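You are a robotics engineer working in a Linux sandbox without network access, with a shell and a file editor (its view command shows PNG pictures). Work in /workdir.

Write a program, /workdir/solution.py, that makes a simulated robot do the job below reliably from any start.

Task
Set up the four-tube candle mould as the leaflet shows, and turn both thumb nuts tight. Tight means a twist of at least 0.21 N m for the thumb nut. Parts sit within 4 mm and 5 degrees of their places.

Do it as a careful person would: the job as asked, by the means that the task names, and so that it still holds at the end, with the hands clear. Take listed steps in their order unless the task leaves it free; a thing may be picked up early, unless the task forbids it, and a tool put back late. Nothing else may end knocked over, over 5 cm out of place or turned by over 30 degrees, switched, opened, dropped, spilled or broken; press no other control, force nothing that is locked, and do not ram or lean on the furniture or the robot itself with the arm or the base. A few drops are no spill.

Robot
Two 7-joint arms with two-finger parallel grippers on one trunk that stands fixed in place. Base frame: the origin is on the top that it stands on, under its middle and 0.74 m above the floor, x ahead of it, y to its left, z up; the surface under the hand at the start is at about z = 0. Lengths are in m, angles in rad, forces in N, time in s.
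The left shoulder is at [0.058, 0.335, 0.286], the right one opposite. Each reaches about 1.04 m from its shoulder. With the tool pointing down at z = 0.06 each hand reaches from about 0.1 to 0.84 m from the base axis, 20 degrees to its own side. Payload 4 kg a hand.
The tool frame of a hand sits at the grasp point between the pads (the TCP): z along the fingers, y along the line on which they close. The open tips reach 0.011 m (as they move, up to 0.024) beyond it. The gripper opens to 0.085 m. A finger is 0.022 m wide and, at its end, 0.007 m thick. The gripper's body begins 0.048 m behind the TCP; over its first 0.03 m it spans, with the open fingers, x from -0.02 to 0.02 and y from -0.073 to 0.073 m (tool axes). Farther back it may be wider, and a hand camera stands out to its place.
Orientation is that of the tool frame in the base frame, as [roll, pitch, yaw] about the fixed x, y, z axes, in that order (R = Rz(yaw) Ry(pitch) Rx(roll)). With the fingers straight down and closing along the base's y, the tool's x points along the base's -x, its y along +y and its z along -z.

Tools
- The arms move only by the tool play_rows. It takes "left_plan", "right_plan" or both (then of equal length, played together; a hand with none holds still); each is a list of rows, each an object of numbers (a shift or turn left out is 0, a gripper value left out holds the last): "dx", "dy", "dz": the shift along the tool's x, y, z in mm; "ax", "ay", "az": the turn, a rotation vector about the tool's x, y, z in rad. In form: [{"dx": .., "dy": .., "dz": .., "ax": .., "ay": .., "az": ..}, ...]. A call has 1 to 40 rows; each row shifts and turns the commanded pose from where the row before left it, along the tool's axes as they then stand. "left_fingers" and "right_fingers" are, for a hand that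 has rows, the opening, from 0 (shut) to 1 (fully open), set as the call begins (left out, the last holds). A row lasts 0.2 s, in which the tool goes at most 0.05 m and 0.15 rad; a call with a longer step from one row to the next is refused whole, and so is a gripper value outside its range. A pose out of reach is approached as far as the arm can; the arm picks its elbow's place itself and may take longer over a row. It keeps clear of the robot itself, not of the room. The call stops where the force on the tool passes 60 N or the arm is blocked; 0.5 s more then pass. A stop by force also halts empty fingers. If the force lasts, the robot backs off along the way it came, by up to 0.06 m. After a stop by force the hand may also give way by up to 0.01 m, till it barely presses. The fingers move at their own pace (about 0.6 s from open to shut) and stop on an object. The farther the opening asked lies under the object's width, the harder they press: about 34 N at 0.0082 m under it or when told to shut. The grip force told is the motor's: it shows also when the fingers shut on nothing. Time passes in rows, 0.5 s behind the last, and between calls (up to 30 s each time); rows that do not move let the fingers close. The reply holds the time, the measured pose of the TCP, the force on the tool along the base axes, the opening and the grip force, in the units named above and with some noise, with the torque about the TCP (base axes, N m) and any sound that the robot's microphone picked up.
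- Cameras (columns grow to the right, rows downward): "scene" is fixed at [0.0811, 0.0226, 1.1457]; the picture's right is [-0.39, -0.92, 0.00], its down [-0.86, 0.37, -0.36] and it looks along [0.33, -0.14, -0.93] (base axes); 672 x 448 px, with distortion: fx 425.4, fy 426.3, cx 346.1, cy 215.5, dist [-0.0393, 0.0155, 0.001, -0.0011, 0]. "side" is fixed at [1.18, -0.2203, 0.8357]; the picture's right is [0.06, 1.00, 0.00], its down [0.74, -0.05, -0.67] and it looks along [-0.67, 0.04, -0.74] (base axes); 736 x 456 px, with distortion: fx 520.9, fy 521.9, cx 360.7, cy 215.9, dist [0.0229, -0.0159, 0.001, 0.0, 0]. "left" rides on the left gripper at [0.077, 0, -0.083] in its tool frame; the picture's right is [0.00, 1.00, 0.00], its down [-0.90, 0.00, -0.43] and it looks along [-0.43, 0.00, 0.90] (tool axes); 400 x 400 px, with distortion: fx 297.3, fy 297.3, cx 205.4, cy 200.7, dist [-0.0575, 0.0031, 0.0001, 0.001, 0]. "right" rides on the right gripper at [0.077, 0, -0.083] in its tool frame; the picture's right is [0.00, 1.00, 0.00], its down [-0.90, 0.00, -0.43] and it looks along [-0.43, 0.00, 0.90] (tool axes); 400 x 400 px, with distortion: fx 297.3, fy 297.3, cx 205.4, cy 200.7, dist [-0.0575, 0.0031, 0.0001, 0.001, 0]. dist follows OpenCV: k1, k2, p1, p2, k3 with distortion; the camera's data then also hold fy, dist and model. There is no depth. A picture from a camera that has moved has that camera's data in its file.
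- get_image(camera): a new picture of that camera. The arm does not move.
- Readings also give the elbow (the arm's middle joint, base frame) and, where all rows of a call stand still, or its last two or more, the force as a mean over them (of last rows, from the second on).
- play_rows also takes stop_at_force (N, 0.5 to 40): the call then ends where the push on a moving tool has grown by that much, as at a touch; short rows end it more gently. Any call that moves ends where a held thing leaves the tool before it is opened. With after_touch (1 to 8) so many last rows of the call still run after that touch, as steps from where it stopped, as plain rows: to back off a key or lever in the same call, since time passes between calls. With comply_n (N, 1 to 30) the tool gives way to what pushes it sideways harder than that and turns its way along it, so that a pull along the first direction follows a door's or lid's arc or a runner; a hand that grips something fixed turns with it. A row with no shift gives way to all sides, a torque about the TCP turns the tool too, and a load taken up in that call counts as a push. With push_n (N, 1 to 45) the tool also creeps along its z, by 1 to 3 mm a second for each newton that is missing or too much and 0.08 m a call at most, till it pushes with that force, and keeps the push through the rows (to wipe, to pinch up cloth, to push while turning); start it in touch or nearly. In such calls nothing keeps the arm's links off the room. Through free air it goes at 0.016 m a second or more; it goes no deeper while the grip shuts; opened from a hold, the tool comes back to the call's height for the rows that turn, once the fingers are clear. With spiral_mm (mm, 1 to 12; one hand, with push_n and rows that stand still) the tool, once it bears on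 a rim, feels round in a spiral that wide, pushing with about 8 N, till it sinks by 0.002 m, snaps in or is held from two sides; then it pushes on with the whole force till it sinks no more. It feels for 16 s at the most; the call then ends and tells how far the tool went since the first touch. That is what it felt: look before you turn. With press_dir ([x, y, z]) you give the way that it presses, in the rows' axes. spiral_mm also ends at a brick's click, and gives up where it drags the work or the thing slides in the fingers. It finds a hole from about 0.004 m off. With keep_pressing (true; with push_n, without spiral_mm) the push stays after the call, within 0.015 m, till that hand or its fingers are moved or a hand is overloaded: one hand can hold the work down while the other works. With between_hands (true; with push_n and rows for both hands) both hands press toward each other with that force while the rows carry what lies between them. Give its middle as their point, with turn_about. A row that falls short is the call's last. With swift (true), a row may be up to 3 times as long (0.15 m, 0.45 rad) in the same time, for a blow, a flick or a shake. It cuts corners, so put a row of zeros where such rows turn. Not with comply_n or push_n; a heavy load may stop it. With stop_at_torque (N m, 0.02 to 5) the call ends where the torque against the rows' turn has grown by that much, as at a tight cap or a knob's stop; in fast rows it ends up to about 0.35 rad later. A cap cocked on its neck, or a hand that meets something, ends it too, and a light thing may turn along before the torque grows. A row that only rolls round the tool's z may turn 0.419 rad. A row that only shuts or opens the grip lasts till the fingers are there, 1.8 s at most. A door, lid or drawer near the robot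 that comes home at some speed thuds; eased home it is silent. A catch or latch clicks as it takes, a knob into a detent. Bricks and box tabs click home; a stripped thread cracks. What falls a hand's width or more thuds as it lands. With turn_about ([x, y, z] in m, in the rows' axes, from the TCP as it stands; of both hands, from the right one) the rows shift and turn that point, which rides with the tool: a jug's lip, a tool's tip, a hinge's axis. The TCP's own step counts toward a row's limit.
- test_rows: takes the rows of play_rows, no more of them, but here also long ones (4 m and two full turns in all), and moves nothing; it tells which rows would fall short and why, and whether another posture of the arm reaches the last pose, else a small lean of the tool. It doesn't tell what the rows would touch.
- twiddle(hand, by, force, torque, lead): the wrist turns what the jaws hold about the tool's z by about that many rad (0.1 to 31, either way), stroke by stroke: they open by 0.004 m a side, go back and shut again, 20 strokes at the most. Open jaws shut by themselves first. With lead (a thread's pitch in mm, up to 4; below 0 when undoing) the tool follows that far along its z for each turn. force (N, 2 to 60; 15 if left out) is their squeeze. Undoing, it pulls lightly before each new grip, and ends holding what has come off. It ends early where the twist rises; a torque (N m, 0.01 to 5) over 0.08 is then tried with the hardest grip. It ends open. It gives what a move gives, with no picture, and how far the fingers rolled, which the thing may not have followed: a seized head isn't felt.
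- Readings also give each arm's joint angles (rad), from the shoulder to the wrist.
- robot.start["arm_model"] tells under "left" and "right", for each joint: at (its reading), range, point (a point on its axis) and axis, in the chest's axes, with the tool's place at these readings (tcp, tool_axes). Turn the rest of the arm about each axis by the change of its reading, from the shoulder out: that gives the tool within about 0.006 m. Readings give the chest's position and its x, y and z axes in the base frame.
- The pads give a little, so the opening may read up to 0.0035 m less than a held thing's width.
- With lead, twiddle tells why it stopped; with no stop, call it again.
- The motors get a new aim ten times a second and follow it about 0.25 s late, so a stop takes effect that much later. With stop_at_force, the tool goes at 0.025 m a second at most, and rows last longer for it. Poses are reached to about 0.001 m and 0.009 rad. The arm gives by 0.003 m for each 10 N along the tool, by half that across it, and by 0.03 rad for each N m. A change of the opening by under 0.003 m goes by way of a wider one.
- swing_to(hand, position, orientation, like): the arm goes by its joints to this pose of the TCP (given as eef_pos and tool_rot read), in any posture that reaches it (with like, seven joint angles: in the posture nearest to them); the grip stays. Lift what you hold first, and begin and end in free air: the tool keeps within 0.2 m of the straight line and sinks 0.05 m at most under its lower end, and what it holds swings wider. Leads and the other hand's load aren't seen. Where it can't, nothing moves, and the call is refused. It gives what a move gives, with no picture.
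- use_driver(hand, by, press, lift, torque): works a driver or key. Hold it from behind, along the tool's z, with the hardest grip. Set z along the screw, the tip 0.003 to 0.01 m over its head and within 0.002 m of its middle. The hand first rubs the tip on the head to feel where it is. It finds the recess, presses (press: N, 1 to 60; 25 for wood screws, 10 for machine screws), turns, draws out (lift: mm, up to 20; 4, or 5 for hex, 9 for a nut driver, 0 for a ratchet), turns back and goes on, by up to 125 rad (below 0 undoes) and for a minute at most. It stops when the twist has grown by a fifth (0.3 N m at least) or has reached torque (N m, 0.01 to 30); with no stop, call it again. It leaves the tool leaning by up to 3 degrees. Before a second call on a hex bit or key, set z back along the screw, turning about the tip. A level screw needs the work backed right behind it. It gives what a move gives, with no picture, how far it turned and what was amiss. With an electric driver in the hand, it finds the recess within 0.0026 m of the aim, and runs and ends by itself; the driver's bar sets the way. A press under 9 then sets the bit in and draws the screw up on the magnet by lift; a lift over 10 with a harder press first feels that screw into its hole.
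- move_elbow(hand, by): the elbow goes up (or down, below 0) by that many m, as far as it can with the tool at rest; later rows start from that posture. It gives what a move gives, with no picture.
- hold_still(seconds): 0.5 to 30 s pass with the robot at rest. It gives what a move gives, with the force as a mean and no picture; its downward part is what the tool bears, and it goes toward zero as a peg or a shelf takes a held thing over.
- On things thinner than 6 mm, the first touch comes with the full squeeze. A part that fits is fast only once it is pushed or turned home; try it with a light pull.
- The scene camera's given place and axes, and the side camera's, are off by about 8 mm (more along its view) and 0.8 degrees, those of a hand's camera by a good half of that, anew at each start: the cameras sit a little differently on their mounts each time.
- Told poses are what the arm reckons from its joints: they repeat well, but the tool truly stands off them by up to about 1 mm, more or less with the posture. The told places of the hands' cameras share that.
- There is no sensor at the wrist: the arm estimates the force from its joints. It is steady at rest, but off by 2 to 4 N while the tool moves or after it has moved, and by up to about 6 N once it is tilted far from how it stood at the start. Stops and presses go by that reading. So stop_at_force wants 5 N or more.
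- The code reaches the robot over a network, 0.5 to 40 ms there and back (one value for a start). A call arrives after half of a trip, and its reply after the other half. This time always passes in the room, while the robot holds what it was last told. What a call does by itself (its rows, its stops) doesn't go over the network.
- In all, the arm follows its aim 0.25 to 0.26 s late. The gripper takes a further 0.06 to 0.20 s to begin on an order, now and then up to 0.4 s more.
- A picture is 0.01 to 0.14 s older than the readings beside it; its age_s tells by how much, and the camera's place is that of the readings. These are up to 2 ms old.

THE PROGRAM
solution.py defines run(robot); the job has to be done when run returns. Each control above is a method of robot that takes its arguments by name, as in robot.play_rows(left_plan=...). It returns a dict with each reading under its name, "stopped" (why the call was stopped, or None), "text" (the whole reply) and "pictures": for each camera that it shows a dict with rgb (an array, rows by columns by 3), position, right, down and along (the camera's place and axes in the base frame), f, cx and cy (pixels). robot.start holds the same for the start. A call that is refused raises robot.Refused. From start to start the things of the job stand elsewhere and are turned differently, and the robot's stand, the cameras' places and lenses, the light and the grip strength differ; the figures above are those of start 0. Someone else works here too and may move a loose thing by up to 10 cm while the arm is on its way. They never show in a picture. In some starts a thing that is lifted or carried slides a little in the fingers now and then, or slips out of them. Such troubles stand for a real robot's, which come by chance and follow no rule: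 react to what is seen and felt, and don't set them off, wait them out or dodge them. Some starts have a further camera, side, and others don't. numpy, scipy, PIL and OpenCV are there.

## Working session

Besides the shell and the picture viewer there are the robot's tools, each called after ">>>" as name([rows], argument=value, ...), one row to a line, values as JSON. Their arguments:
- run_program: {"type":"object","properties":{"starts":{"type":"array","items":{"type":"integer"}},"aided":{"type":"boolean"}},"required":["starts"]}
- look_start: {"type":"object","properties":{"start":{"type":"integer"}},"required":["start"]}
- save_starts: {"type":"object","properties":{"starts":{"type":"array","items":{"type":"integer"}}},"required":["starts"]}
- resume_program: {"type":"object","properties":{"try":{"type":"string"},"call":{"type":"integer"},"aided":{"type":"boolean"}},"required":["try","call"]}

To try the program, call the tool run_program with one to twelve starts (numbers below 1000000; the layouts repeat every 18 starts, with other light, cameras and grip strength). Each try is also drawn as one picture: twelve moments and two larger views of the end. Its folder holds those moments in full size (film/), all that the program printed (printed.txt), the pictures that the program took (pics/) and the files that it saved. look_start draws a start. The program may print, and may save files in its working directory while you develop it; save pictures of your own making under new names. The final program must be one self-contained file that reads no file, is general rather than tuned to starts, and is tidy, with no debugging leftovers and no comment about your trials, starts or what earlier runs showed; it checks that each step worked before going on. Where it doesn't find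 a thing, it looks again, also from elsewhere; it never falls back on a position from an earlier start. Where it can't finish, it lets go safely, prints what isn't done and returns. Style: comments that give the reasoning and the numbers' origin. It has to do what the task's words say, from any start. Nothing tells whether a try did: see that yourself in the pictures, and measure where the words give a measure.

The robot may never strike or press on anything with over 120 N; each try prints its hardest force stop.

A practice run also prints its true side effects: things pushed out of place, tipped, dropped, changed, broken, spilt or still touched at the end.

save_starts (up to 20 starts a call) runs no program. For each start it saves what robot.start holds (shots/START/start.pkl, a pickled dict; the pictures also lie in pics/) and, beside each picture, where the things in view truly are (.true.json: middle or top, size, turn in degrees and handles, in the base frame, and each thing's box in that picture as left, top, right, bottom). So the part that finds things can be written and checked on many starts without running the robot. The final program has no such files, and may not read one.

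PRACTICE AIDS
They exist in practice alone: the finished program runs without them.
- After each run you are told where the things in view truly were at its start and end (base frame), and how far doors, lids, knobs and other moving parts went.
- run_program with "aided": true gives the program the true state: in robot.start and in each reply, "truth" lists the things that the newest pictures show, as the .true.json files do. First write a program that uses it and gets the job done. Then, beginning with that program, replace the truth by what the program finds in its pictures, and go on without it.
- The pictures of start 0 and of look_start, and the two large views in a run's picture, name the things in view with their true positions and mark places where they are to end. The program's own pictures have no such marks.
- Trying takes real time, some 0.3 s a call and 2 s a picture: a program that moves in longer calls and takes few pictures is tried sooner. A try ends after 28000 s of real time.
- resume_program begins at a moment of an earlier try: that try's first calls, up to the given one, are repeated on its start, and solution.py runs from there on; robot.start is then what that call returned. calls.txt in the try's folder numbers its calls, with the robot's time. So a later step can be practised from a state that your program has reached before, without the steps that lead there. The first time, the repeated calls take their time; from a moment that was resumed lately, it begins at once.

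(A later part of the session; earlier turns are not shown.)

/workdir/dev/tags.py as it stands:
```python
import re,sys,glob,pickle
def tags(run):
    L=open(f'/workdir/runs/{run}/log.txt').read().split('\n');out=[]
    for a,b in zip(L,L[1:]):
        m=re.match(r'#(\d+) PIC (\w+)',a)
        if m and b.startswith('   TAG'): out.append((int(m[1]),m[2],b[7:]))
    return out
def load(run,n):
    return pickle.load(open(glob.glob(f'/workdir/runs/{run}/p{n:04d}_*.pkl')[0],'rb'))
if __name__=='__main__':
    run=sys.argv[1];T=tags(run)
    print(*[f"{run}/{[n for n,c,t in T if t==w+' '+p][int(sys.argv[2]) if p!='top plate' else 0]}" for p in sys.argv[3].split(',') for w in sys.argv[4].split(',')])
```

```bash
cd /workdir/dev; cat src/40_job.py
```

```text
STEPS = (Pin, Tube, Spacer, Plate, Nut)
AHEAD = (0.47, 0.0)
PITCH = 0.00125
RUN = 38.0
HOPS = np.vstack([np.zeros((2, 3)), circle(1, 0, n=6), circle(2, 0, n=10)])


class Job:
    def __init__(self, robot):
        self.robot = robot
        self.space = Space()
        self.arms = [Arm(robot, name, self.space) for name in ("left", "right")]
        self.base = None
        self.parts, self.pegs = [], []
        self.leads = []
        self.ground = None
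        self.tight = set()

    def things(self):
        return [self.base] + self.parts + self.pegs

    def vacant(self, kind):
        return [seat for seat in kind.seats if all(part.seat is not seat for part in self.parts)]

    def use(self, arm):
        if arm is not self.arm:
            self.arm.park()
            self.arm = arm
        return arm

    def overview(self):
        for arm in self.arms[::-1]:
            arm.park()
        cameras = [name for name in ("scene", "side") if name in self.robot.start["pictures"]]
        views = [View(self.robot.get_image(camera=name)["pictures"][name]) for name in cameras]
        for view in views:
            self.space.carve(view)
        return views

    def in_range(self, place):
        return place[0] > 0.05 and apart(place, AHEAD) < 0.55

    def table_places(self):
        cells = self.space.cells[::12, ::12, 0][self.space.free[::12, ::12, 0]]
        return sorted(filter(self.in_range, cells), key=lambda cell: apart(cell, AHEAD))

    def view_from(self, arm, tool):
        self.use(arm).travel(tool)
        if arm.gap < 0.08:
            arm.set_gap(FULL_GAP)
        view = arm.look()
        self.space.carve(view)
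        return view

    def views_of(self, place):
        options = {arm: arm.vantages(at(place, 0.02)) for arm in self.arms}
        costs = {arm: sum(cost for cost, _, _ in options[arm]) + 1.5 * (arm is not self.arm) for arm in self.arms}
        arm = min(costs, key=costs.get)
        try:
            return [self.view_from(arm, tool) for _, tool, _ in options[arm] if costs[arm] < 15]
        except Trouble:
            return []

    def spot_base(self):
        for place in [None] + self.table_places():
            for view in self.overview() if place is None else self.views_of(place):
                for pose in slabs(view, "green", 0.015, 0.28, 0.08):
                    if self.in_range(pose.pos):
                        return pose.at_height(0)
        raise Trouble("the mould base is nowhere to be seen")

    def calibrate(self, arm):
        for _ in range(3):
            arm.mount, views = np.zeros(6), []
            for distance, twist, side, out, aside in ((0.45, 0, 0, 0, 0), (0.37, 1.4, 0.2, 0, 0.07),
                                                      (0.36, 0, -0.2, -0.35, -0.09), (0.37, -1.4, 0, 0, 0),
                                                      (0.35, 0, 0, 0.2, 0.09)):
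                across = about_z(heading(self.base.pose.pos - arm.shoulder) + twist)[:, 1]
                target = self.base.pose(UP * BASE_TOP) + across * aside
                views.append(self.view_from(arm, arm.vantage(target, distance, twist, side, out)[1]))
                if len(views) == 1:
                    self.base.pose = (slabs(views[0], "green", 0.017, 0.28, 0.08) or [self.spot_base()])[0].at_height(0)
            studs = self.base.bodies()[1:]
            pose = fit(views, self.base.edges, self.base.pose, [0.01, 0.01, 0.0005, 0, 0, 0.05] + [0.005] * 3 + [0.01] * 3,
                       (18, 14, 10, 7, 5, 3, 2, 1.5), studs, mount=arm.mount)
            if support(views, self.base.edges, pose, studs)[0] > 0.7:
                self.base.pose = pose.at_height(0)
                return
        raise Trouble(f"the {arm.name} hand's pictures of the base do not agree")

    def place_base(self, pose):
        self.base.pose = pose
        for part in self.parts:
            if part.seat:
                part.pose = pose @ part.seat

    def track_base(self, views):
        known = self.base.pose
        seen = (pose for view in views for pose in slabs(view, "green", 0.017, 0.28, 0.08))
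        for guess in chain([known], seen):
            self.place_base(Pose(at(guess.pos, 0), about_z(wrap(guess.yaw - known.yaw, np.pi)) @ known.rot))
            found = self.base.refit(views, self.parts, 0.003 if guess is known else 0.012)
            self.place_base(self.base.pose if found else known)
            if found:
                return True
        return False

    def survey(self, place):
        views = self.views_of(place)
        if not views:
            return
        if apart(place, self.base.pose.pos) < 0.2:
            self.track_base(views)
        survey = self.ground = Survey(views, place)
        self.parts = [part for part in self.parts if part.seat or not survey.covers(part.middle())]
        wanted = [kind for kind in STEPS if self.vacant(kind)]
        guesses = [kind(self.base.pose @ seat) for kind in wanted[:1] for seat in self.vacant(kind)]
        guesses += [kind(pose) for kind in wanted for pose in kind.guesses(survey)]
        seen = [part for part in guesses if survey.covers(part.middle()) and self.confirm(part, views)]
        for part in sorted(seen, key=lambda part: (isinstance(part, Pin), -part.score)):
            if not any(part.excludes(other) for other in self.parts):
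                self.parts.append(part)
                part.seat = next((seat for seat in self.vacant(type(part)) if part.sits(self.base.pose @ seat)), None)

    def confirm(self, part, views):
        others = [other for other in self.parts if apart(other.middle(), part.middle()) > 0.02]
        return (part.refit(views, others, 0.006, (-0.009, 0.009), 0.1 * (part.pose.tilt > 0.1))
                and part.score > 0.45 + 0.4 * self.space.doubt(part.middle() + circle(0.03, 0, n=8))
                and -0.01 < part.lowest() < (STUD_TOP + 0.01 if self.on_base(part) else 0.035))

    def on_base(self, part):
        x, y, _ = abs(self.base.pose.inverse()(part.middle()))
        return x < 0.15 and y < 0.05

    def hints(self, views):
        places, around = [], circle(0.03, 0.02, n=8)
        for colour, least, most in (("blue", 0.15, 0.36), ("red", 0.035, 0.32), ("brass", 0.015, 0.07)):
            spots = [pose.pos for view in views for length, width, area, pose in view.patches(colour, 0.015)
                     if least < width and length < most and area > 0.4 * length * width]
            for spot in sorted(filter(self.in_range, spots), key=lambda spot: apart(spot, self.arm.shoulder)):
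                if self.space.doubt(spot + around) < 0.4 and all(apart(spot, place) > 0.17 for place in places):
                    places.append(spot)
        return places

    def search(self):
        while self.leads:
            yield self.leads.pop(0)
        yield from self.hints(self.overview())
        yield self.base.pose.pos
        yield from self.table_places()

    def find(self, kind):
        places = self.search()
        while True:
            loose = [part for part in self.parts if isinstance(part, kind) and not part.seat]
            if loose:
                return min(loose, key=lambda part: (not self.on_base(part), part.pose.tilt > 0.5,
                                                    apart(part.pose.pos, self.base.pose.pos)))
            place = next(places, None)
            if place is None:
                return None
            self.survey(place)

    def effort(self, arm, tool, gap, cloud, pull):
        if not (arm.reaches(tool) and arm.reaches(tool.shifted(UP * 0.035))):
            return np.inf
        bulk = tool(HAND_BULK)
        room = clearance(tool, gap, cloud) if bulk[:, 2].min() > -0.005 else 0.0
        if room < 0.001:
            return np.inf
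        return arm.strain(tool) + (max(0.0, 0.007 - room) / 0.002) ** 2 + 200 * self.space.doubt(bulk) + 30 * pull

    def cloud(self, part):
        return np.vstack([body for thing in self.things() if thing is not part for body in thing.bodies()])

    def plan_put(self, arm, part, grip, goals, cloud, threading=False):
        options = [(np.inf, None)]
        for goal in (goal @ Pose(np.zeros(3), about_z(spin)) for goal in goals for spin in part.spins()):
            tool = goal @ grip
            if not threading or arm.reaches(tool.shifted(UP * (CLEAR + 0.005 - goal.pos[2]))):
                options.append((self.effort(arm, tool, part.width + 0.014, cloud, 0.0), goal))
        return min(options, key=lambda option: option[0])

    def plan(self, part, goals, threading=False):
        cloud = self.cloud(part)
        around = np.vstack([cloud] + part.bodies())
        picks = []
        for tool, pose, dislike in part.grips():
            top = tool.shifted(UP * (CLEAR - part.pose.pos[2]))
            for arm in self.arms:
                cost = self.effort(arm, tool, part.opening, around, apart(arm.within_reach(top).pos, top.pos))
                picks.append((cost + dislike + 0.5 * (arm is not self.arm), arm, tool, pose))
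        least, best, tried = 40, None, set()
        for cost, arm, tool, pose in sorted(picks, key=lambda pick: pick[0]):
            grip = pose.inverse() @ tool
            key = (arm, *np.round([grip.rot[2, 0] * 20, grip.rot[2, 2] * 20, grip.pos[2] * 100]))
            if cost < least and key not in tried:
                tried.add(key)
                more, goal = self.plan_put(arm, part, grip, goals, cloud, threading)
                if cost + more < least:
                    least, best = cost + more, (arm, pose, grip, goal)
        return best

    def fetch(self, arm, part, grip):
        self.use(arm).travel(part.pose @ grip)
        arm.set_gap(part.opening)
        for last in (False, True):
            if not part.refit([arm.look()], [other for other in self.parts if not other.seat], 0.005):
                raise Trouble(f"the {part.name} is not where it was seen")
            tool = part.pose @ grip
            tips = min(tool(body)[:, 2].min() for body in fingers(part.opening))
            arm.plumb(tool.shifted(UP * (part.highest() + 0.012 - tips)))
        if arm.feel(tool):
            if arm.tool.pos[2] > tool.pos[2] + 0.008:
                raise Trouble(f"the fingers met something over the {part.name}")
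            arm.move([arm.aim.shifted(UP * 0.002)])
        if part.pose.tilt < 0.1 and part.length > 0.1 and 0.005 < part.lowest() < 0.015 and not self.on_base(part):
            self.pegs.append(Peg(Pose(at(part.pose.pos, BOARD))))
        part.origin = part.pose
        arm.take(part)
        arm.plumb(arm.aim.shifted(UP * 0.025), step=0.008)
        arm.rise()

    def check_hold(self, view):
        arm, part = self.arm, self.arm.part
        seen = part.refit_held(view)
        arm.hold = arm.tool.inverse() @ part.pose
        return seen

    def take_aim(self):
        view = self.arm.look()
        if not self.check_hold(view):
            raise Trouble(f"the {self.arm.part.name} is not seen in the hand")
        if not isinstance(self.arm.part, Plate) and not self.track_base([view]):
            raise Trouble("the base is not where it was seen")

    def insert(self, arm, part, seat):
        def over(height, aside=0.0):
            return (self.base.pose @ seat.shifted(aside)).at_height(height) @ arm.hold.inverse()

        if isinstance(part, Pin):
            sides = [np.array([0, y, 0]) for y in (-0.007, 0.007)]
            aside = max(sides, key=lambda side: clearance(over(BASE_TOP, side), part.width, self.cloud(part)))
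            arm.travel(over(CLEAR, aside))
            self.track_base([arm.look()])
            arm.move([over(CLEAR, aside)])
            if not arm.feel(over(0.005, aside), 7):
                raise Trouble("the wick pin does not meet the base")
            arm.hold = arm.tool.inverse() @ part.pose.at_height(BASE_TOP)
            arm.move([over(part.entry, aside)])
        else:
            self.check_hold(arm.look())
            arm.travel(over(CLEAR))
            self.take_aim()
            arm.move([over(part.pose.pos[2])])
            if arm.feel(over(part.entry)):
                arm.move([arm.aim.shifted(UP * 0.004)])
        for tries, aside in enumerate(HOPS * part.play):
            if tries % 7 == 0 or tries == 1:
                self.take_aim()
            arm.move([over(part.pose.pos[2], aside)])
            if not arm.feel(over(seat.pos[2] - 0.012, aside)):
                raise Trouble(f"the {part.name} meets nothing at its place")
            if part.pose.pos[2] < seat.pos[2] + part.high:
                return
            arm.move([arm.aim.shifted(UP * 0.004)])
        raise Trouble(f"the {part.name} does not go into its place")

    def install(self, part, seat, plan):
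        arm, part.pose, grip, goal = plan
        turned = self.base.pose.inverse() @ goal
        self.fetch(arm, part, grip)
        self.insert(arm, part, turned)
        arm.release()
        arm.plumb(arm.above(arm.aim).shifted(UP * 0.01), step=0.015)
        view = arm.look()
        self.track_base([view])
        part.pose = self.base.pose @ seat
        others = [other for other in self.parts if type(other) is type(part)]
        if not (part.refit([view], others, 0.002, (-part.slide / 8, part.slide / 2)) and part.sits(self.base.pose @ seat)):
            raise Trouble(f"the {part.name} does not sit in its place")
        part.seat = seat

    def set_down(self, goal):
        arm, part = self.arm, self.arm.part
        arm.travel(goal @ arm.hold.inverse())
        self.check_hold(arm.look())
        tool = goal @ arm.hold.inverse()
        arm.plumb(tool.shifted(UP * 0.06))
        arm.feel(tool.shifted(-UP * 0.012), 7)
        arm.release()
        arm.plumb(arm.above(arm.aim), step=0.015)

    def rests(self, part):
        for radius in (0.14,) if isinstance(part, Plate) else (0.09, 0.06, 0.035):
            yield [Pose(spot) for spot in self.ground.clearings(radius) if self.in_range(spot)]

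    def restage(self, part):
        plan = next(filter(None, (self.plan(part, goals) for goals in self.rests(part))), None)
        if not plan:
            raise Trouble(f"the {part.name} cannot be taken as it lies")
        arm, part.pose, grip, goal = plan
        self.fetch(arm, part, grip)
        self.set_down(goal)
        self.forget(part)
        self.survey(goal.pos)

    def let_go(self):
        arm, part = self.arm, self.arm.part
        if part:
            options = [self.plan_put(arm, part, arm.hold.inverse(), goals, self.cloud(part)) for goals in self.rests(part)]
            for goal in [goal for cost, goal in options if cost < 10] + [part.origin]:
                with suppress(Trouble):
                    if arm.part:
                        self.set_down(goal)
        with suppress(Trouble):
            if arm.part:
                arm.feel(arm.aim.shifted(-UP * min(part.lowest() + 0.005, 0.19)))
        arm.release()
        arm.rise()

    def forget(self, part):
        self.parts = [other for other in self.parts if other is not part]

    def recover(self, part, trouble):
        print(f"Looking again: {trouble}.")
        self.let_go()
        self.forget(part)
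        self.survey(part.middle())

    def fit_all(self, kind):
        for _ in range(len(kind.seats) + 6):
            if not self.vacant(kind):
                return
            part = self.find(kind)
            if not self.vacant(kind):
                return
            if part is None:
                raise Trouble(f"no {kind.name} is to be seen")
            try:
                seat = min(self.vacant(kind), key=lambda seat: apart(self.base.pose(seat.pos), part.pose.pos)
                           * (1 if self.on_base(part) else -1))
                plan = part.pose.tilt < 0.5 and self.plan(part, [self.base.pose @ seat], threading=True)
                if plan:
                    self.install(part, seat, plan)
                else:
                    self.restage(part)
            except Trouble as trouble:
                self.recover(part, trouble)
        if self.vacant(kind):
            raise Trouble(f"too many attempts at a {kind.name}")

    def plan_turning(self, nut):
        def cost(option):
            arm, azimuth = option
            sweep = [Pose(nut.pose(UP * 0.02), attitude(azimuth - angle)) for angle in np.linspace(0, np.pi, 7)]
            doubt = max(self.space.doubt(tool(HAND_BULK)) for tool in sweep)
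            stretch = max(0.0, norm(arm.wrist(sweep[0])) - 0.67)
            first, last = arm.inverse(sweep[0]), arm.inverse(sweep[-1])
            if first is None or last is None or (last[6] - first[6]) * arm.sense[6] < 0:
                return np.inf
            return arm.strain(sweep[3]) + 200 * doubt + 100 * stretch + 2 * (arm.name == "right")

        return min(((arm, azimuth) for arm in self.arms for azimuth in nut.spins()), key=cost)

    def tighten(self, nut):
        arm, azimuth = self.plan_turning(nut)
        self.tight.discard(nut)
        while nut.turned < RUN + 20:
            sunk = PITCH * min(nut.turned, RUN) / (2 * np.pi)
            self.use(arm).travel(Pose(nut.pose.pos, attitude(azimuth)))
            arm.set_gap(0.043)
            view = arm.look()
            self.track_base([view])
            nut.pose = nut.pose.shifted(-UP * sunk)
            if not nut.refit([view], [], 0.003):
                raise Trouble("a thumb nut is no longer on its stud")
            tool = Pose(nut.pose(UP * 0.0255), attitude(azimuth))
            arm.plumb(tool.shifted(UP * 0.02))
            arm.feel(tool)
            reply = arm.command("twiddle", None, hand=arm.name, by=float(np.clip(RUN + 2 - nut.turned, 3, 15)),
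                                lead=PITCH * 1000, torque=float(np.interp(nut.turned - RUN, [5, 14], [0.33, 0.23])))
            nut.turned += max(reply["fingers rolled"], 0.0 if "twist" in (reply["stopped"] or "") else 1.0)
            arm.plumb(arm.above(arm.aim), step=0.015)
            if "torque asked" in (reply["stopped"] or ""):
                self.tight.add(nut)
                return
        raise Trouble("a thumb nut does not come tight")

    def work(self):
        self.base = Base(self.spot_base())
        views = self.overview()
        for arm in self.arms:
            self.calibrate(arm)
        self.leads = self.hints(views)
        for kind in STEPS:
            self.fit_all(kind)
        nuts = [part for part in self.parts if isinstance(part, Nut) and part.seat]
        for nut in nuts + nuts[:1]:
            self.tighten(nut)
        self.arm.park()


def run(robot):
    job = Job(robot)
    try:
        job.work()
    except Trouble as trouble:
        print(f"Stopped: {trouble}.")
```

```bash
cd /workdir/dev; cat build; cat devlog2.py devlog.py; cat rep.py; cat sg; cat lib.py; ls; ls ../runs | tail -20; df -h /workdir | tail -1
```

```text
#!/bin/bash
# build [extra files]: development build with logging
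cd /workdir/dev; cat src/*.py devlog2.py "$@" devlog.py > ../solution.py; python3 -c "import ast;ast.parse(open('/workdir/solution.py').read())"

# ---- development wrappers (never part of the final file) ----
_NAMES={'tube':'mould tube'}
_TRUTH=[None]
def _near(thing):
    T=[t for t in (_TR[-1][2].get('truth') or []) if t['name']==_NAMES.get(thing.name,thing.name)] if _TR else []
    if not T: return ''
    m=thing.middle() if thing.name!='mould base' else thing.pose(UP*.082)
    t=min(T,key=lambda t:norm(np.array(t['centre'])-m))
    s='err %s ttilt %.1f'%(np.round((m-t['centre'])*1e3,1),t['tilt'])
    if not thing.round: s+=' dyaw %.2f'%np.degrees(wrap(thing.pose.yaw-np.radians(t['yaw']),np.pi))
    return s
_refit=Thing.refit
def _refit2(self,views,*a,**k):
    import sys as _s
    p=self.pose;r=_refit(self,views,*a,**k)
    LOG('   FIT',_s._getframe(1).f_code.co_name,self.name,'q %.2f'%self.score,'at',np.round(self.pose.pos*1e3,1),'d',np.round((self.pose.pos-p.pos)*1e3,1),'tilt %.1f'%np.degrees(self.pose.tilt),_near(self))
    return r
Thing.refit=_refit2
def _wrap(cls,name,after=None):
    f=getattr(cls,name)
    def g(self,*a,**k):
        LOG('>>',name,*[getattr(x,'name','') if not isinstance(x,np.ndarray) else np.round(x,3) for x in a]);t=_tm.process_time()
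        try: r=f(self,*a,**k)
        except Trouble as e: LOG('!! TROUBLE',name,e);raise
        if after: LOG('<<',name,'cpu %.1f'%(_tm.process_time()-t),after(self,r,*a))
        return r
    setattr(cls,name,g)
def _state(job):
    return dict(mounts=[a.mount for a in job.arms],base=(job.base.pose.pos,job.base.pose.rot),arm=job.arms.index(job.arm),free=np.packbits(job.space.free),
        parts=[(type(p).__name__,p.pose.pos,p.pose.rot,p.seats.index(p.seat) if p.seat else None) for p in job.parts],pegs=[p.pose.pos for p in job.pegs])
def _save(job):
    _pk.dump(_state(job),open('s%04d.pkl'%job.robot._n,'wb'));return ''
_wrap(Job,'calibrate',lambda s,r,a:(np.round(a.mount*1e3,1),_near(s.base),_save(s)))
_wrap(Job,'survey',lambda s,r,*a:_save(s)+''.join('\n      %s %s tilt %.0f q %.2f %s'%(p.name,np.round(p.pose.pos*1e3),np.degrees(p.pose.tilt),getattr(p,'score',0),_near(p)) for p in s.parts if not p.seat))
_wrap(Job,'plan',lambda s,r,*a:r and (r[0].name,'pick tilt %.2f yaw %.2f put tilt %.2f yaw %.2f'%(np.pi-(r[1]@r[2]).tilt,(r[1]@r[2]).yaw,np.pi-(r[3]@r[2]).tilt,(r[3]@r[2]).yaw)))
_wrap(Job,'install',lambda s,r,*a:_save(s))
_wrap(Job,'hints',lambda s,r,*a:np.round(r,2).tolist())
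for _n in('fetch','insert','set_down','restage','recover','tighten','let_go'): _wrap(Job,_n)

import pickle as _pk, time as _tm
np.set_printoptions(precision=4,suppress=True,linewidth=220)
_TR=[]
_LOG=open('log.txt','w')
def LOG(*a):
    print(*a,file=_LOG,flush=True)
class _Spy:
    def __init__(s,r):
        s._r=r;s.start=dict(r.start);s.start.setdefault('arm_model',_MODEL);s.Refused=r.Refused;s._n=0;s._last=r.start
    def __getattr__(s,name):
        def call(**kw):
            s._n+=1
            try: r=getattr(s._r,name)(**kw)
            except s.Refused as e:
                LOG(f'#{s._n}',name,'REFUSED',e);raise
            _TR.append((s._n,name,{k:v for k,v in r.items() if k not in('pictures',)}))
            if name=='get_image':
                c=kw['camera']
                _pk.dump(dict(pic={k:v for k,v in r['pictures'][c].items()},last={k:v for k,v in s._last.items() if k not in('pictures','text')},truth=r.get('truth')),open(f'p{s._n:04d}_{c}.pkl','wb'))
                LOG(f'#{s._n} PIC {c}')
            elif name=='test_rows': LOG(f'#{s._n} test',r['text'])
            else:
                s._last=r
                h=kw.get('hand') or ('left' if 'left_plan' in kw else 'right')
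                o={k:(round(v,3) if isinstance(v,float) else v) for k,v in kw.items() if k not in('hand','left_plan','right_plan','position','orientation','like','press_dir','turn_about')}
                if h+'_plan' in kw: o['n']=len(kw[h+'_plan'])
                ex=[l for l in r['text'].split('\n') if not l.startswith(('left_','right_','chest','clock','left joints','right joints','stops so','force stops so'))]
                LOG(f"#{s._n} [{r['clock']:.0f}] {name[:5]} {h[0]}",o,'p',np.round(np.array(r[h+'_eef_pos'])*1e3,1),'r',np.array(r[h+'_tool_rot']),'F',np.array(r[h+'_ft_force']),'M',np.array(r[h+'_moment']),'g',round(r[h+'_finger_gap']*1e3,1),r[h+'_grasp_force'],*(['q',np.round(r[h+'_joint angles'],2)] if name in('swing_to','twiddle') else []),*ex)
            return r
        return call
_run=run
def run(robot):
    try: _run(_Spy(robot))
    finally: _pk.dump(_TR,open('calls.pkl','wb'))
_MODEL={'left': {'at': [-0.12392, 0.33528, -0.75573, 1.55456, 0.2337, 1.34495, 2.48325], 'range': [[-3.05433, 3.05433], [-2.19911, 2.19911], [-3.05433, 3.05433], [0.03491, 2.53073], [-3.05433, 3.05433], [-2.04204, 2.04204], [-3.05433, 3.05433]], 'point': [[0.06, 0.33, -0.1283], [0.0593, 0.3353, 0.0], [0.1272, 0.3502, 0.1987], [0.1924, 0.3537, 0.3988], [0.3497, 0.2245, 0.3535], [0.4314, 0.1614, 0.3298], [0.4313, 0.1613, 0.1624]], 'axis': [[0.0, 0.0, -1.0], [-0.1236, 0.9923, 0.0], [0.3265, 0.0407, 0.9443], [0.5528, 0.8022, -0.2256], [0.7719, -0.5949, -0.2241], [0.6104, 0.7921, 0.0], [-0.0002, 0.0001, -1.0]], 'slides': [False, False, False, False, False, False, False], 'tcp': [0.4313, 0.1613, 0.0203], 'tool_axes': [[-1.0, -0.0017, 0.0002], [-0.0017, 1.0, 0.0001], [-0.0002, 0.0001, -1.0]]}, 'right': {'at': [-0.5798, 0.39567, 0.35901, 1.26484, -0.13544, 1.50465, -2.21866], 'range':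 [[-3.05433, 3.05433], [-2.19911, 2.19911], [-3.05433, 3.05433], [0.03491, 2.53073], [-3.05433, 3.05433], [-2.04204, 2.04204], [-3.05433, 3.05433]], 'point': [[0.06, -0.33, -0.1283], [0.0571, -0.3345, 0.0], [0.1214, -0.3843, 0.1942], [0.1942, -0.4248, 0.3874], [0.3249, -0.5867, 0.3728], [0.3888, -0.6708, 0.3658], [0.3889, -0.6708, 0.1983]], 'axis': [[0.0, 0.0, 1.0], [0.5479, 0.8366, 0.0], [-0.3225, 0.2112, -0.9227], [0.7842, 0.6056, -0.1354], [-0.6027, 0.7952, 0.0662], [0.7969, 0.6041, -0.0007], [0.0007, 0.0003, 1.0]], 'slides': [False, False, False, False, False, False, False], 'tcp': [0.3888, -0.6708, 0.0563], 'tool_axes': [[-1.0, -0.0008, 0.0007], [-0.0008, 1.0, -0.0003], [-0.0007, -0.0003, -1.0]]}}
def rep(f,*pairs):
    f='/workdir/dev/'+f;s=open(f).read()
    for a,b in zip(pairs[::2],pairs[1::2]):
        assert s.count(a)==1,(s.count(a),a);s=s.replace(a,b)
    open(f,'w').write(s)
def repdef(f,name,new,after=''):
    import re
    f='/workdir/dev/'+f;s=open(f).read();o=s.index(after)
    m=re.compile(r'^( *)def '+name+r'\(',re.M).search(s,o);n=len(m[1])
    e=re.compile(r'\n\n+(?= {0,%d}\S)|\n\Z'%n).search(s,m.end())
    open(f,'w').write(s[:m.start()]+new.strip('\n')+s[e.start():])
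#!/bin/bash
# sg RUN from to : compact log between call numbers
awk -v a=$2 -v b=$3 '/^#/{n=substr($1,2)+0} n>=a&&n<=b' /workdir/runs/$1/log.txt | grep -v -e PIC -e "FIT confirm" -e "^      .*tilt 0 q" | sed -e "s/  */ /g; s/ M \[[^]]*\]//; s/ F \[[^]]*\]//; s/stopped in row [0-9]* ([a-z]* hand)/STOP/; s/: the force on the tool changed.*//; s/; the commanded.*//; s/play_ //; s/[a-z]*_fingers/f/; s/stop_at_force/sf/; s/'//g; s/\[ /[/g; s/ \]/]/g; s/ r \[[^]]*\]//; s/ q \[.*\]//" | cut -c1-${4:-130}
import glob as _g,pickle,json,sys,os
_d=os.path.dirname(os.path.abspath(__file__))
for _f in sorted(_g.glob(_d+'/src/*.py')): exec(compile(open(_f).read(),_f,'exec'))
from tags import tags,load
import glob
np.set_printoptions(precision=2,suppress=True,linewidth=200)
def tool_of(d,h): return Pose(d['last'][h+'_eef_pos'],Rotation.from_euler('xyz',d['last'][h+'_tool_rot']).as_matrix())
def show(v,loops=(),sc=2,crop=None,mask=None):
    im=np.clip(v.rgb-6,0,255).astype(np.uint8)[...,::-1].copy();o=np.zeros(2)
    if mask is not None: im[cv2.morphologyEx(mask,cv2.MORPH_GRADIENT,np.ones((2,2),np.uint8))>0]=(255,0,255)
    if crop is not None:
        c,r=crop;o=np.round(c)-r;im=cv2.getRectSubPix(im,(2*r+1,2*r+1),tuple(map(float,np.round(c))))
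    im=cv2.resize(im,None,fx=sc,fy=sc,interpolation=cv2.INTER_CUBIC)
    for P,col in zip(loops,[(0,255,255),(255,0,0),(0,0,255),(0,255,0)]*20):
        for u in v.project(P)-o:
            if abs(u).max()<3000: cv2.circle(im,tuple(np.round((u+.5)*sc-.5).astype(int).tolist()),1,col,-1)
    return im
def sheet(ims,cols,f='a.png'):
    h=max(i.shape[0] for i in ims);w=max(i.shape[1] for i in ims)
    G=np.zeros((h*((len(ims)+cols-1)//cols),w*cols,3),np.uint8)
    for k,i in enumerate(ims): G[k//cols*h:k//cols*h+i.shape[0],k%cols*w:k%cols*w+i.shape[1]]=i if i.ndim==3 else i[...,None]
    cv2.imwrite(_d+'/'+f,G)
CAM=Pose([.077,0,-.083],Rotation.from_matrix(np.array([[0,1,0],[-.903,0,-.429],[-.429,0,.903]]).T).as_matrix())
class FakeRobot:
    Refused=ValueError
    def __init__(s): s.start=pickle.load(open('/workdir/shots/0/start.pkl','rb'))
def pics(run,h=None): return sorted((int(os.path.basename(f)[1:5]),f.split('_')[-1][:-4]) for f in glob.glob(f'/workdir/runs/{run}/p*_{h or "*"}.pkl'))
def state(run,n):
    F=sorted(glob.glob(f'/workdir/runs/{run}/s????.pkl'));F=[f for k,f in enumerate(F) if int(f[-8:-4])<=n or k<2]
    return pickle.load(open(F[-1],'rb')) if F else None
def hview(run,n,cal=True):
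    h=dict(pics(run))[n];d=load(run,n)
    v=View(d['pic']);v.tool=tool_of(d,h);v.truth=d['truth'];v.gap=d['last'][h+'_finger_gap'];v.n=n;v.h=h
    v.told=v.tool@CAM;v.remount(mount_of(run,h) if cal else np.zeros(6))
    v.covered=v.shadow([v.tool(b) for b in fingers(v.gap)]);return v
_MC={}
def mount_of(run,h):
    if int(run[:3])>=16: return state(run,0)['mounts'][h=='right']
    if (run,h) not in _MC:
        V=[hview(run,n,False) for n,_ in pics(run,h)[:5]]
        b=Base(slabs(V[0],'green',.017,.28,.08)[0].at_height(0));m=np.zeros(6);S=b.bodies()[1:]
        p=fit(V,b.edges,b.pose,[0.01, 0.01, 0.0005, 0, 0, 0.05] + [0.005] * 3 + [0.01] * 3,(18, 14, 10, 7, 5, 3, 2, 1.5),S,mount=m)
        _MC[run,h]=m;_MC[run,h,'q']=(support(V,b.edges,p,S),np.median([np.median(abs(v.match(v.tool,e,'darker',4,None)(v.tool))) for v in V for e in PAD_EDGES]))
    return _MC[run,h]
def tpose(t): return Pose(at(t['centre'],t['foot_top_z'][0]),about_z(np.radians(t['yaw'])))
def job_at(run,n):
    j=Job(FakeRobot());s=state(run,n)
    for a,m in zip(j.arms,s['mounts']): a.mount=m
    j.base=Base(Pose(*s['base']));j.arm=j.arms[s['arm']];j.space.free=np.unpackbits(s['free'])[:j.space.free.size].reshape(j.space.SHAPE)>0
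    for k,p,r,i in s['parts']:
        q=globals()[k](Pose(p,r));q.seat=None if i is None else q.seats[i];j.parts.append(q)
    j.pegs=[Peg(Pose(p)) for p in s['pegs']];return j
KIND={'wick pin':Pin,'mould tube':Tube,'spacer sleeve':Spacer,'top plate':Plate,'thumb nut':Nut,'mould base':Base}
def surveys(run):
    import re
    out=[];cur=None
    for l in open(f'/workdir/runs/{run}/log.txt'):
        if l.startswith('>> survey'): cur=(np.array(re.findall(r'-?\d+\.\d*',l)[:3],float),[])
        elif l.startswith('<< survey'):
            if len(cur[1])>=2+(int(run[:3])>16): out.append(cur)
            cur=None
        elif cur and 'PIC' in l: cur[1].append(int(l.split()[0][1:]))
    return out
def truths(v): return [KIND[t['name']](tpose(t)) for t in v.truth if t['name'] in KIND and t['tilt']<5]
def overlay(v,things,sc=2,crop=None,st=2):
    L=[np.vstack([t.pose(e[0])[::st] for e in t.edges(v,t.pose)]) for t in things]
    return show(v,[np.vstack(L)] if L else [],sc,crop)
def fits(run,who):
    "yield (picture number, caller, thing name, q, pos, line) of the logged fits"
    import re
    n=0
    for l in open(f'/workdir/runs/{run}/log.txt'):
        if ' PIC ' in l: n=int(l.split()[0][1:])
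        m=re.match(r'\s*FIT (\w+) (.*?) q (\S+) at \[(.*?)\] d \[(.*?)\]',l)
        if m and m[1] in who: yield n,m[1],m[2],float(m[3]),np.array(m[4].split(),float)/1e3,np.array(m[5].split(),float)/1e3,' '.join(l.split())
def runs(*pre): return sorted(os.path.basename(r) for a in pre for r in glob.glob('/workdir/runs/'+a+'*'))
def parts_of(v,t,solids=[]):
    h=v.shadow(solids);return [(n,*np.round(v.agreement(t.pose(e),n,np.zeros((1,3)),h)[:,0],1).tolist()) for e,n in t.edges(v,t.pose)]
a.png
b.png
build
cal11.pkl
cal4.pkl
devlog.py
devlog2.py
e1.py
ev.py
fl
grid.py
kin.py
leaf.png
lg
lib.py
lib0.py
m0.png
m1.png
m2.png
m6.npy
mont.py
old_motion.py
old_vision.py
pg.py
rep.py
sg
src
st.py
t1.py
t10.py
t11.py
t12.py
t13.py
t14.py
t15.py
t16.py
t17.py
t18.py
t19.py
t2.py
t20.py
t21.py
t22.py
t23.py
t3.py
t4.py
t5.py
t6.py
t7.py
t8.py
t9.py
tab.py
tags.py
vis0.py
x1.py
x2.py
x3.py
x4.py
x5.py
x6.py
x7.py
x8.py
xc.py
014_start10
014_start103
014_start122
015_start0
015_start10
015_start122
016_start198
016_start199
016_start201
016_start205
016_start206
016_start207
016_start208
016_start214
017_start198
017_start199
017_start201
017_start205
017_start206
017_start207
/dev/vda        252G  3.9G   78G   5% /
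```

View /workdir/start0/pics/000_scene.png

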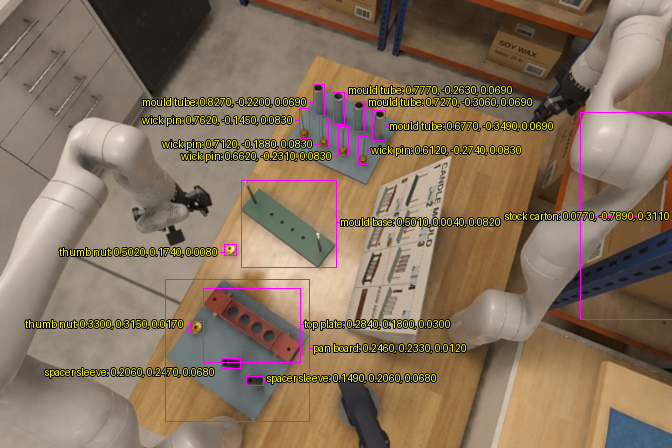

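View /workdir/dev/leaf.png

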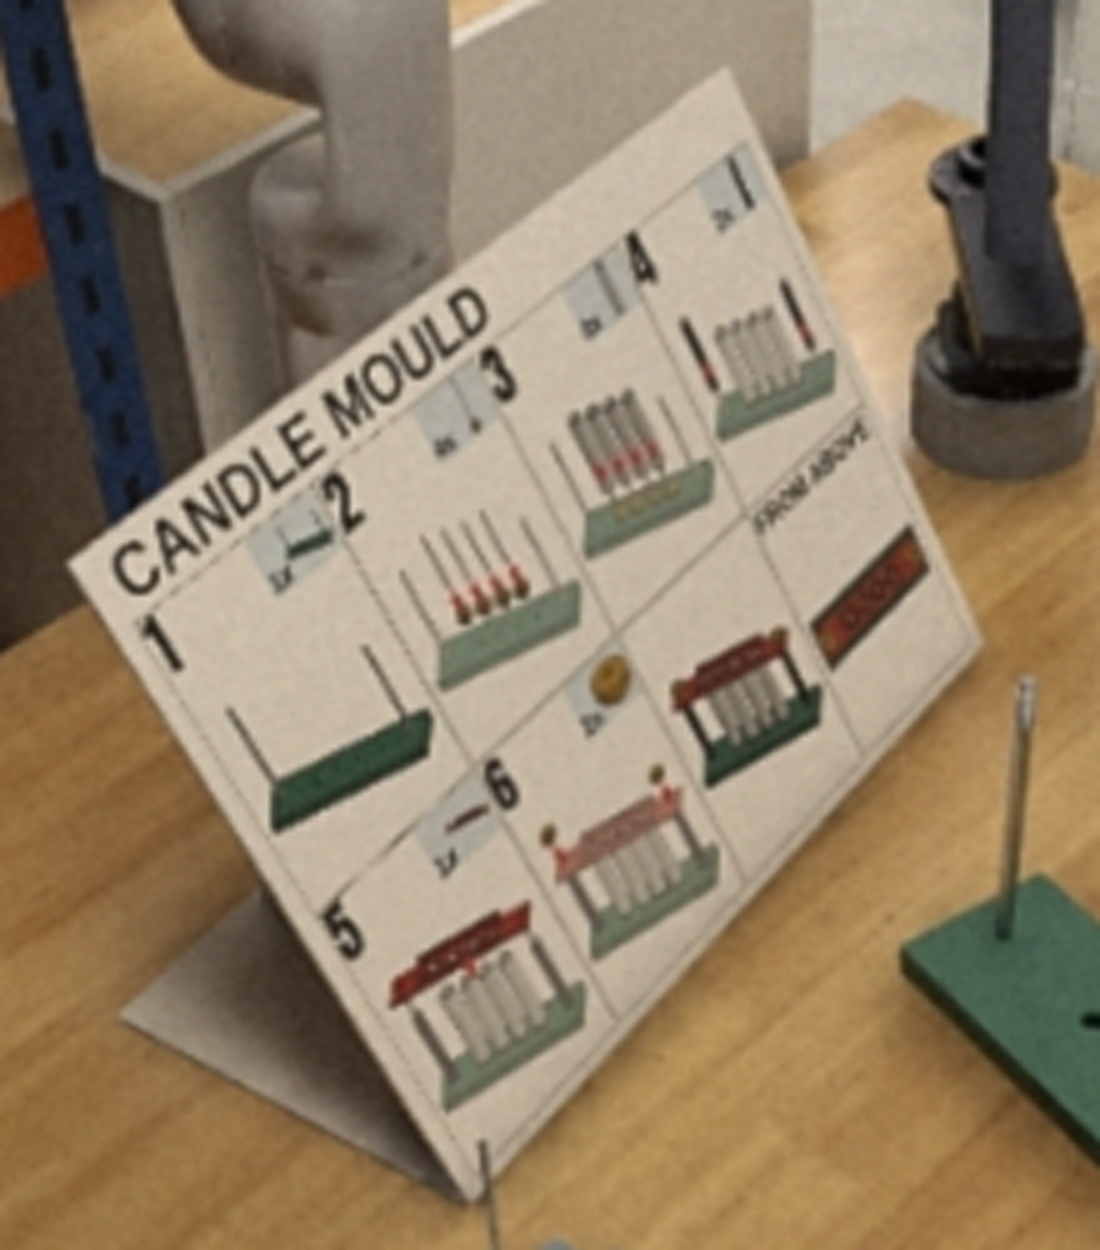

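```bash
cd /workdir/dev; grep -l twidd ../runs/*/log.txt ../runs/*/printed.txt 2>/dev/null; grep -h twidd ../runs/*/log.txt | cut -c1-500 | tail -20
```

```text
../runs/008_start6/log.txt
../runs/009_start6/log.txt
../runs/010_start6/log.txt
#19 [375] twidd l {'by': 6.28, 'lead': 1.25, 'torque': 0.35} p [515.3  90.7 173.6] r [-3.14   0.002  2.655] F [ 0.4  1.2 -0.5] M [-0.26 -0.2   0.  ] g 43.9 0.0 q [ 0.02  0.76 -0.85  1.45  0.59  1.2   2.68] fingers rolled: 6.283 strokes: 3
#22 [448] twidd l {'by': 31, 'lead': 1.25, 'torque': 0.35} p [516.1  89.9 170.5] r [ 3.14  -0.009  2.302] F [ 1.3  1.2 -2.4] M [-0.31  0.1   0.13] g 43.9 0.1 q [-0.02  0.82 -0.96  1.43  0.68  1.25  2.97] fingers rolled: 16.057 strokes: 6
#25 [520] twidd l {'by': 31, 'lead': 1.25, 'torque': 0.35} p [515.1  90.8 167.7] r [3.136 0.009 2.292] F [ 0.2  1.7 -1.4] M [-0.35 -0.11 -0.21] g 43.9 0.0 q [-0.03  0.81 -0.97  1.46  0.7   1.22  2.97] fingers rolled: 15.708 strokes: 6
#28 [540] twidd l {'by': 31, 'lead': 1.25, 'torque': 0.35} p [515.2  90.8 167.6] r [-3.138 -0.002 -1.033] F [ 2.3  0.7 -0.2] M [ 0.05 -0.04 -0.04] g 43.9 0.1 q [ 0.34  0.62 -0.23  1.47  0.16  1.06  0.42] fingers rolled: 0.017 strokes: 2 stopped: the twist at the wrist rose to the torque asked for
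#54 [597] twidd l {'by': 6.28, 'lead': 1.25, 'torque': 0.35} p [363.3 -90.2 173.6] r [3.138 0.017 2.216] F [ 1.2  1.  -0.9] M [-0.2  -0.1  -0.08] g 43.9 0.1 q [ 0.45  0.78 -0.92  1.45  0.65  1.21  2.62] fingers rolled: 6.283 strokes: 3
#57 [670] twidd l {'by': 31, 'lead': 1.25, 'torque': 0.35} p [362.1 -88.6 171.4] r [3.129 0.016 1.862] F [ 0.3  1.5 -1.4] M [-0.14 -0.11  0.17] g 43.2 0.1 q [ 0.4   0.84 -1.04  1.46  0.75  1.25  2.9 ] fingers rolled: 16.057 strokes: 6
#60 [741] twidd l {'by': 31, 'lead': 1.25, 'torque': 0.35} p [362.4 -88.9 169.7] r [-3.134  0.022  1.852] F [ 1.5 -0.4  0.1] M [0.16 0.18 0.01] g 44.3 0.0 q [ 0.39  0.85 -1.06  1.46  0.75  1.25  2.91] fingers rolled: 15.708 strokes: 6
#63 [762] twidd l {'by': 31, 'lead': 1.25, 'torque': 0.35} p [362.3 -89.1 170. ] r [-3.14  -0.019 -1.419] F [ 0.6 -0.1 -1.4] M [ 0.05 -0.13  0.07] g 44.3 0.0 q [ 0.75  0.63 -0.31  1.48  0.2   1.06  0.31] fingers rolled: 0.017 strokes: 2 stopped: the twist at the wrist rose to the torque asked for
#3 [779] twidd l {'by': 2, 'lead': 1.25, 'torque': 0.25} p [361.9 -88.3 166.9] r [ 3.14   0.    -0.953] F [3.  0.2 0.7] M [-0.08  0.16  0.14] g 43.9 0.1 q [ 0.92  0.61 -0.03  1.47  0.02  1.06 -0.  ] fingers rolled: 0.0 strokes: 2 stopped: the twist at the wrist rose to the torque asked for
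#6 [800] twidd l {'by': 2, 'lead': 1.25, 'torque': 0.35} p [362.7 -88.9 166.4] r [-3.142 -0.004 -2.044] F [-0.2  1.9 -0.7] M [-0.14 -0.34 -0.2 ] g 43.9 0.0 q [ 0.75  0.64 -0.33  1.46  0.22  1.08  0.93] fingers rolled: 1.1 strokes: 4 stopped: the twist at the wrist rose to the torque asked for
#9 [810] twidd l {'by': 2, 'lead': 1.25, 'torque': 0.5} p [362.7 -89.4 166.3] r [-3.138  0.002  2.241] F [ 1.1 -0.7 -1.7] M [ 0.11 -0.01 -0.07] g 43.9 0.0 q [ 0.46  0.8  -0.91  1.44  0.65  1.21  2.6 ] fingers rolled: 2.007 strokes: 2
#12 [833] twidd l {'by': 2, 'lead': 1.25, 'torque': 0.7} p [362.5 -89.2 166.1] r [-3.14   0.     2.346] F [ 0.9 -0.3  1. ] M [ 0.06 -0.11  0.05] g 43.6 0.1 q [ 0.47  0.79 -0.89  1.45  0.63  1.2   2.5 ] fingers rolled: 2.007 strokes: 2
#15 [863] twidd l {'by': 2, 'lead': 1.25, 'torque': 1.0} p [361.8 -89.5 165.8] r [3.141 0.003 2.442] F [ 1.6 -0.9 -0.7] M [ 0.04 -0.11 -0.01] g 44.6 0.0 q [ 0.48  0.78 -0.87  1.45  0.62  1.19  2.41] fingers rolled: 2.007 strokes: 4
#18 [884] twidd l {'by': 2, 'lead': 1.25, 'torque': 1.5} p [362.5 -89.4 165.9] r [-3.138  0.01   2.569] F [ 1.8 -1.3 -1.6] M [0.17 0.01 0.03] g 44.3 0.0 q [ 0.48  0.77 -0.84  1.46  0.6   1.17  2.3 ] fingers rolled: 2.007 strokes: 3
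#18 [430] twidd l {'by': 9, 'torque': 0.3} p [515.8  90.9 170. ] r [ 3.138  0.002 -0.4  ] F [0.8 0.  0.6] M [-0.13 -0.09 -0.06] g 44.6 0.0 q [ 0.64  0.61  0.26  1.48 -0.18  1.08  0.06] fingers rolled: 9.006 strokes: 4
```

```bash
cd /workdir/runs; ls 008_start6 | grep -v pkl; for r in 008 009 010; do echo == $r; ls ${r}_start6 | grep -v pkl | tr '\n' ' '; done; echo; cat 008_start6/printed.txt | tail -20 | cut -c1-250; grep -v PIC 008_start6/log.txt | sed -n 12,40p | cut -c1-260
```

```text
calls.txt
film
film.png
log.txt
pics
printed.txt
solution.py
== 008
calls.txt film film.png log.txt pics printed.txt solution.py == 009
calls.txt film film.png log.txt pics printed.txt solution.py == 010
calls.txt film film.png log.txt pics printed.txt solution.py 
   TRUTH thumb nut [([0.515, 0.089, 0.157], 0, 70.0), ([0.261, -0.005, 0.008], 0, 133.0)]
#19 [375] twidd l {'by': 6.28, 'lead': 1.25, 'torque': 0.35} p [515.3  90.7 173.6] r [-3.14   0.002  2.655] F [ 0.4  1.2 -0.5] M [-0.26 -0.2   0.  ] g 43.9 0.0 q [ 0.02  0.76 -0.85  1.45  0.59  1.2   2.68] fingers rolled: 6.283 strokes: 3
   TRUTH thumb nut [([0.515, 0.089, 0.156], 0, 74.0), ([0.261, -0.005, 0.008], 0, 133.0)]
#22 [448] twidd l {'by': 31, 'lead': 1.25, 'torque': 0.35} p [516.1  89.9 170.5] r [ 3.14  -0.009  2.302] F [ 1.3  1.2 -2.4] M [-0.31  0.1   0.13] g 43.9 0.1 q [-0.02  0.82 -0.96  1.43  0.68  1.25  2.97] fingers rolled: 16.057 strokes: 6
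   TRUTH thumb nut [([0.515, 0.089, 0.153], 0, -124.0), ([0.261, -0.005, 0.008], 0, 133.0)]
#25 [520] twidd l {'by': 31, 'lead': 1.25, 'torque': 0.35} p [515.1  90.8 167.7] r [3.136 0.009 2.292] F [ 0.2  1.7 -1.4] M [-0.35 -0.11 -0.21] g 43.9 0.0 q [-0.03  0.81 -0.97  1.46  0.7   1.22  2.97] fingers rolled: 15.708 strokes: 6
   TRUTH thumb nut [([0.515, 0.089, 0.149], 0, 57.0), ([0.261, -0.005, 0.008], 0, 133.0)]
#28 [540] twidd l {'by': 31, 'lead': 1.25, 'torque': 0.35} p [515.2  90.8 167.6] r [-3.138 -0.002 -1.033] F [ 2.3  0.7 -0.2] M [ 0.05 -0.04 -0.04] g 43.9 0.1 q [ 0.34  0.62 -0.23  1.47  0.16  1.06  0.42] fingers rolled: 0.017 strokes: 2 stopped: the twist at t
   TRUTH thumb nut [([0.515, 0.089, 0.149], 0, 45.0), ([0.261, -0.005, 0.008], 0, 133.0)]
#31 [541] play_ l {'left_fingers': 0.588, 'n': 2} p [515.2  90.8 167.6] r [-3.138 -0.002 -1.033] F [ 2.3  0.6 -0.6] M [ 0.08 -0.04 -0.02] g 50.0 0.2
#32 [542] play_ l {'n': 3} p [515.3  91.4 240.4] r [-3.137 -0.004 -1.033] F [ 1.3  2.6 -1.1] M [-0.42  0.07 -0.02] g 50.0 0.0
   TRUTH mould base [([0.438, 0.0, 0.082], 0, -131.0)]
#35 [545] swing l {} p [260.6  -4.7 239.8] r [-3.138  0.003 -1.031] F [ 1.2 -0.4  0.2] M [-0.1   0.07 -0.11] g 50.0 0.0 q [ 1.    0.27 -0.03  1.77  0.01  1.1  -0.01]
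#36 [547] play_ l {'left_fingers': 0.588, 'n': 6} p [261.3  -5.1  79.6] r [ 3.142  0.002 -1.031] F [ 4.   0.3 -0.5] M [-0.06  0.29  0.06] g 50.0 0.1
#38 [548] play_ l {'n': 3} p [261.1  -4.8  25.5] r [ 3.142  0.    -1.031] F [0.  0.5 0.2] M [ 0.08 -0.22 -0.03] g 50.0 0.1
#40 [549] play_ l {'left_fingers': 0.0, 'n': 3} p [261.2  -4.9  25.6] r [ 3.142  0.    -1.031] F [0.5 0.9 1.2] M [ 0.01 -0.19 -0.02] g 29.2 32.9
   TRUTH thumb nut [([0.515, 0.089, 0.149], 0, 45.0), ([0.26, -0.006, 0.008], 1, 134.0)]
#42 [551] play_ l {'n': 8} p [260.3  -4.9 240.9] r [ 3.141 -0.002 -1.031] F [ 1.9  0.  -0.4] M [ 0.08  0.16 -0.06] g 29.2 33.4
#44 [553] swing l {} p [361.5 -88.5 239.5] r [ 3.138 -0.002 -0.946] F [ 3.7  0.3 -0.4] M [-0.2   0.46 -0.07] g 29.2 32.8 q [ 0.94  0.54 -0.    1.35 -0.    1.25  0.  ]
   TRUTH thumb nut [([0.515, 0.089, 0.149], 0, 45.0), ([0.36, -0.089, 0.222], 1, 139.0)]
#47 [554] play_ l {'n': 3} p [363.1 -89.4 197.2] r [ 3.138 -0.002 -0.948] F [ 2.   0.9 -2.3] M [-0.08  0.23  0.05] g 29.2 32.5
#49 [558] play_ l {'stop_at_force': 6, 'n': 14} p [362.7 -89.  174.6] r [ 3.14  -0.002 -0.948] F [1.2 0.3 0. ] M [ 0.05  0.06 -0.07] g 29.2 32.8 stopped in row 14 (left hand): the force on the tool changed by as much as was asked; the commanded pose now lies o
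   TRUTH thumb nut [([0.515, 0.089, 0.149], 0, 45.0), ([0.362, -0.09, 0.157], 0, 139.0)]
#52 [575] play_ l {'push_n': 8, 'spiral_mm': 3, 'n': 3} p [361.6 -88.2 174.1] r [ 3.142 -0.017 -0.916] F [ 3.7 -5.8  7.7] M [ 0.16 -0.09 -0.07] g 28.8 32.5 the left tool went since the first touch: [-0.001, 0.0009, -0.0004]
   TRUTH thumb nut [([0.515, 0.09, 0.15], 0, 45.0), ([0.361, -0.089, 0.157], 0, 142.0)]
#54 [597] twidd l {'by': 6.28, 'lead': 1.25, 'torque': 0.35} p [363.3 -90.2 173.6] r [3.138 0.017 2.216] F [ 1.2  1.  -0.9] M [-0.2  -0.1  -0.08] g 43.9 0.1 q [ 0.45  0.78 -0.92  1.45  0.65  1.21  2.62] fingers rolled: 6.283 strokes: 3
   TRUTH thumb nut [([0.515, 0.089, 0.149], 0, 45.0), ([0.362, -0.09, 0.156], 0, 142.0)]
#57 [670] twidd l {'by': 31, 'lead': 1.25, 'torque': 0.35} p [362.1 -88.6 171.4] r [3.129 0.016 1.862] F [ 0.3  1.5 -1.4] M [-0.14 -0.11  0.17] g 43.2 0.1 q [ 0.4   0.84 -1.04  1.46  0.75  1.25  2.9 ] fingers rolled: 16.057 strokes: 6
   TRUTH thumb nut [([0.515, 0.089, 0.149], 0, 45.0), ([0.362, -0.09, 0.153], 0, -58.0)]
```

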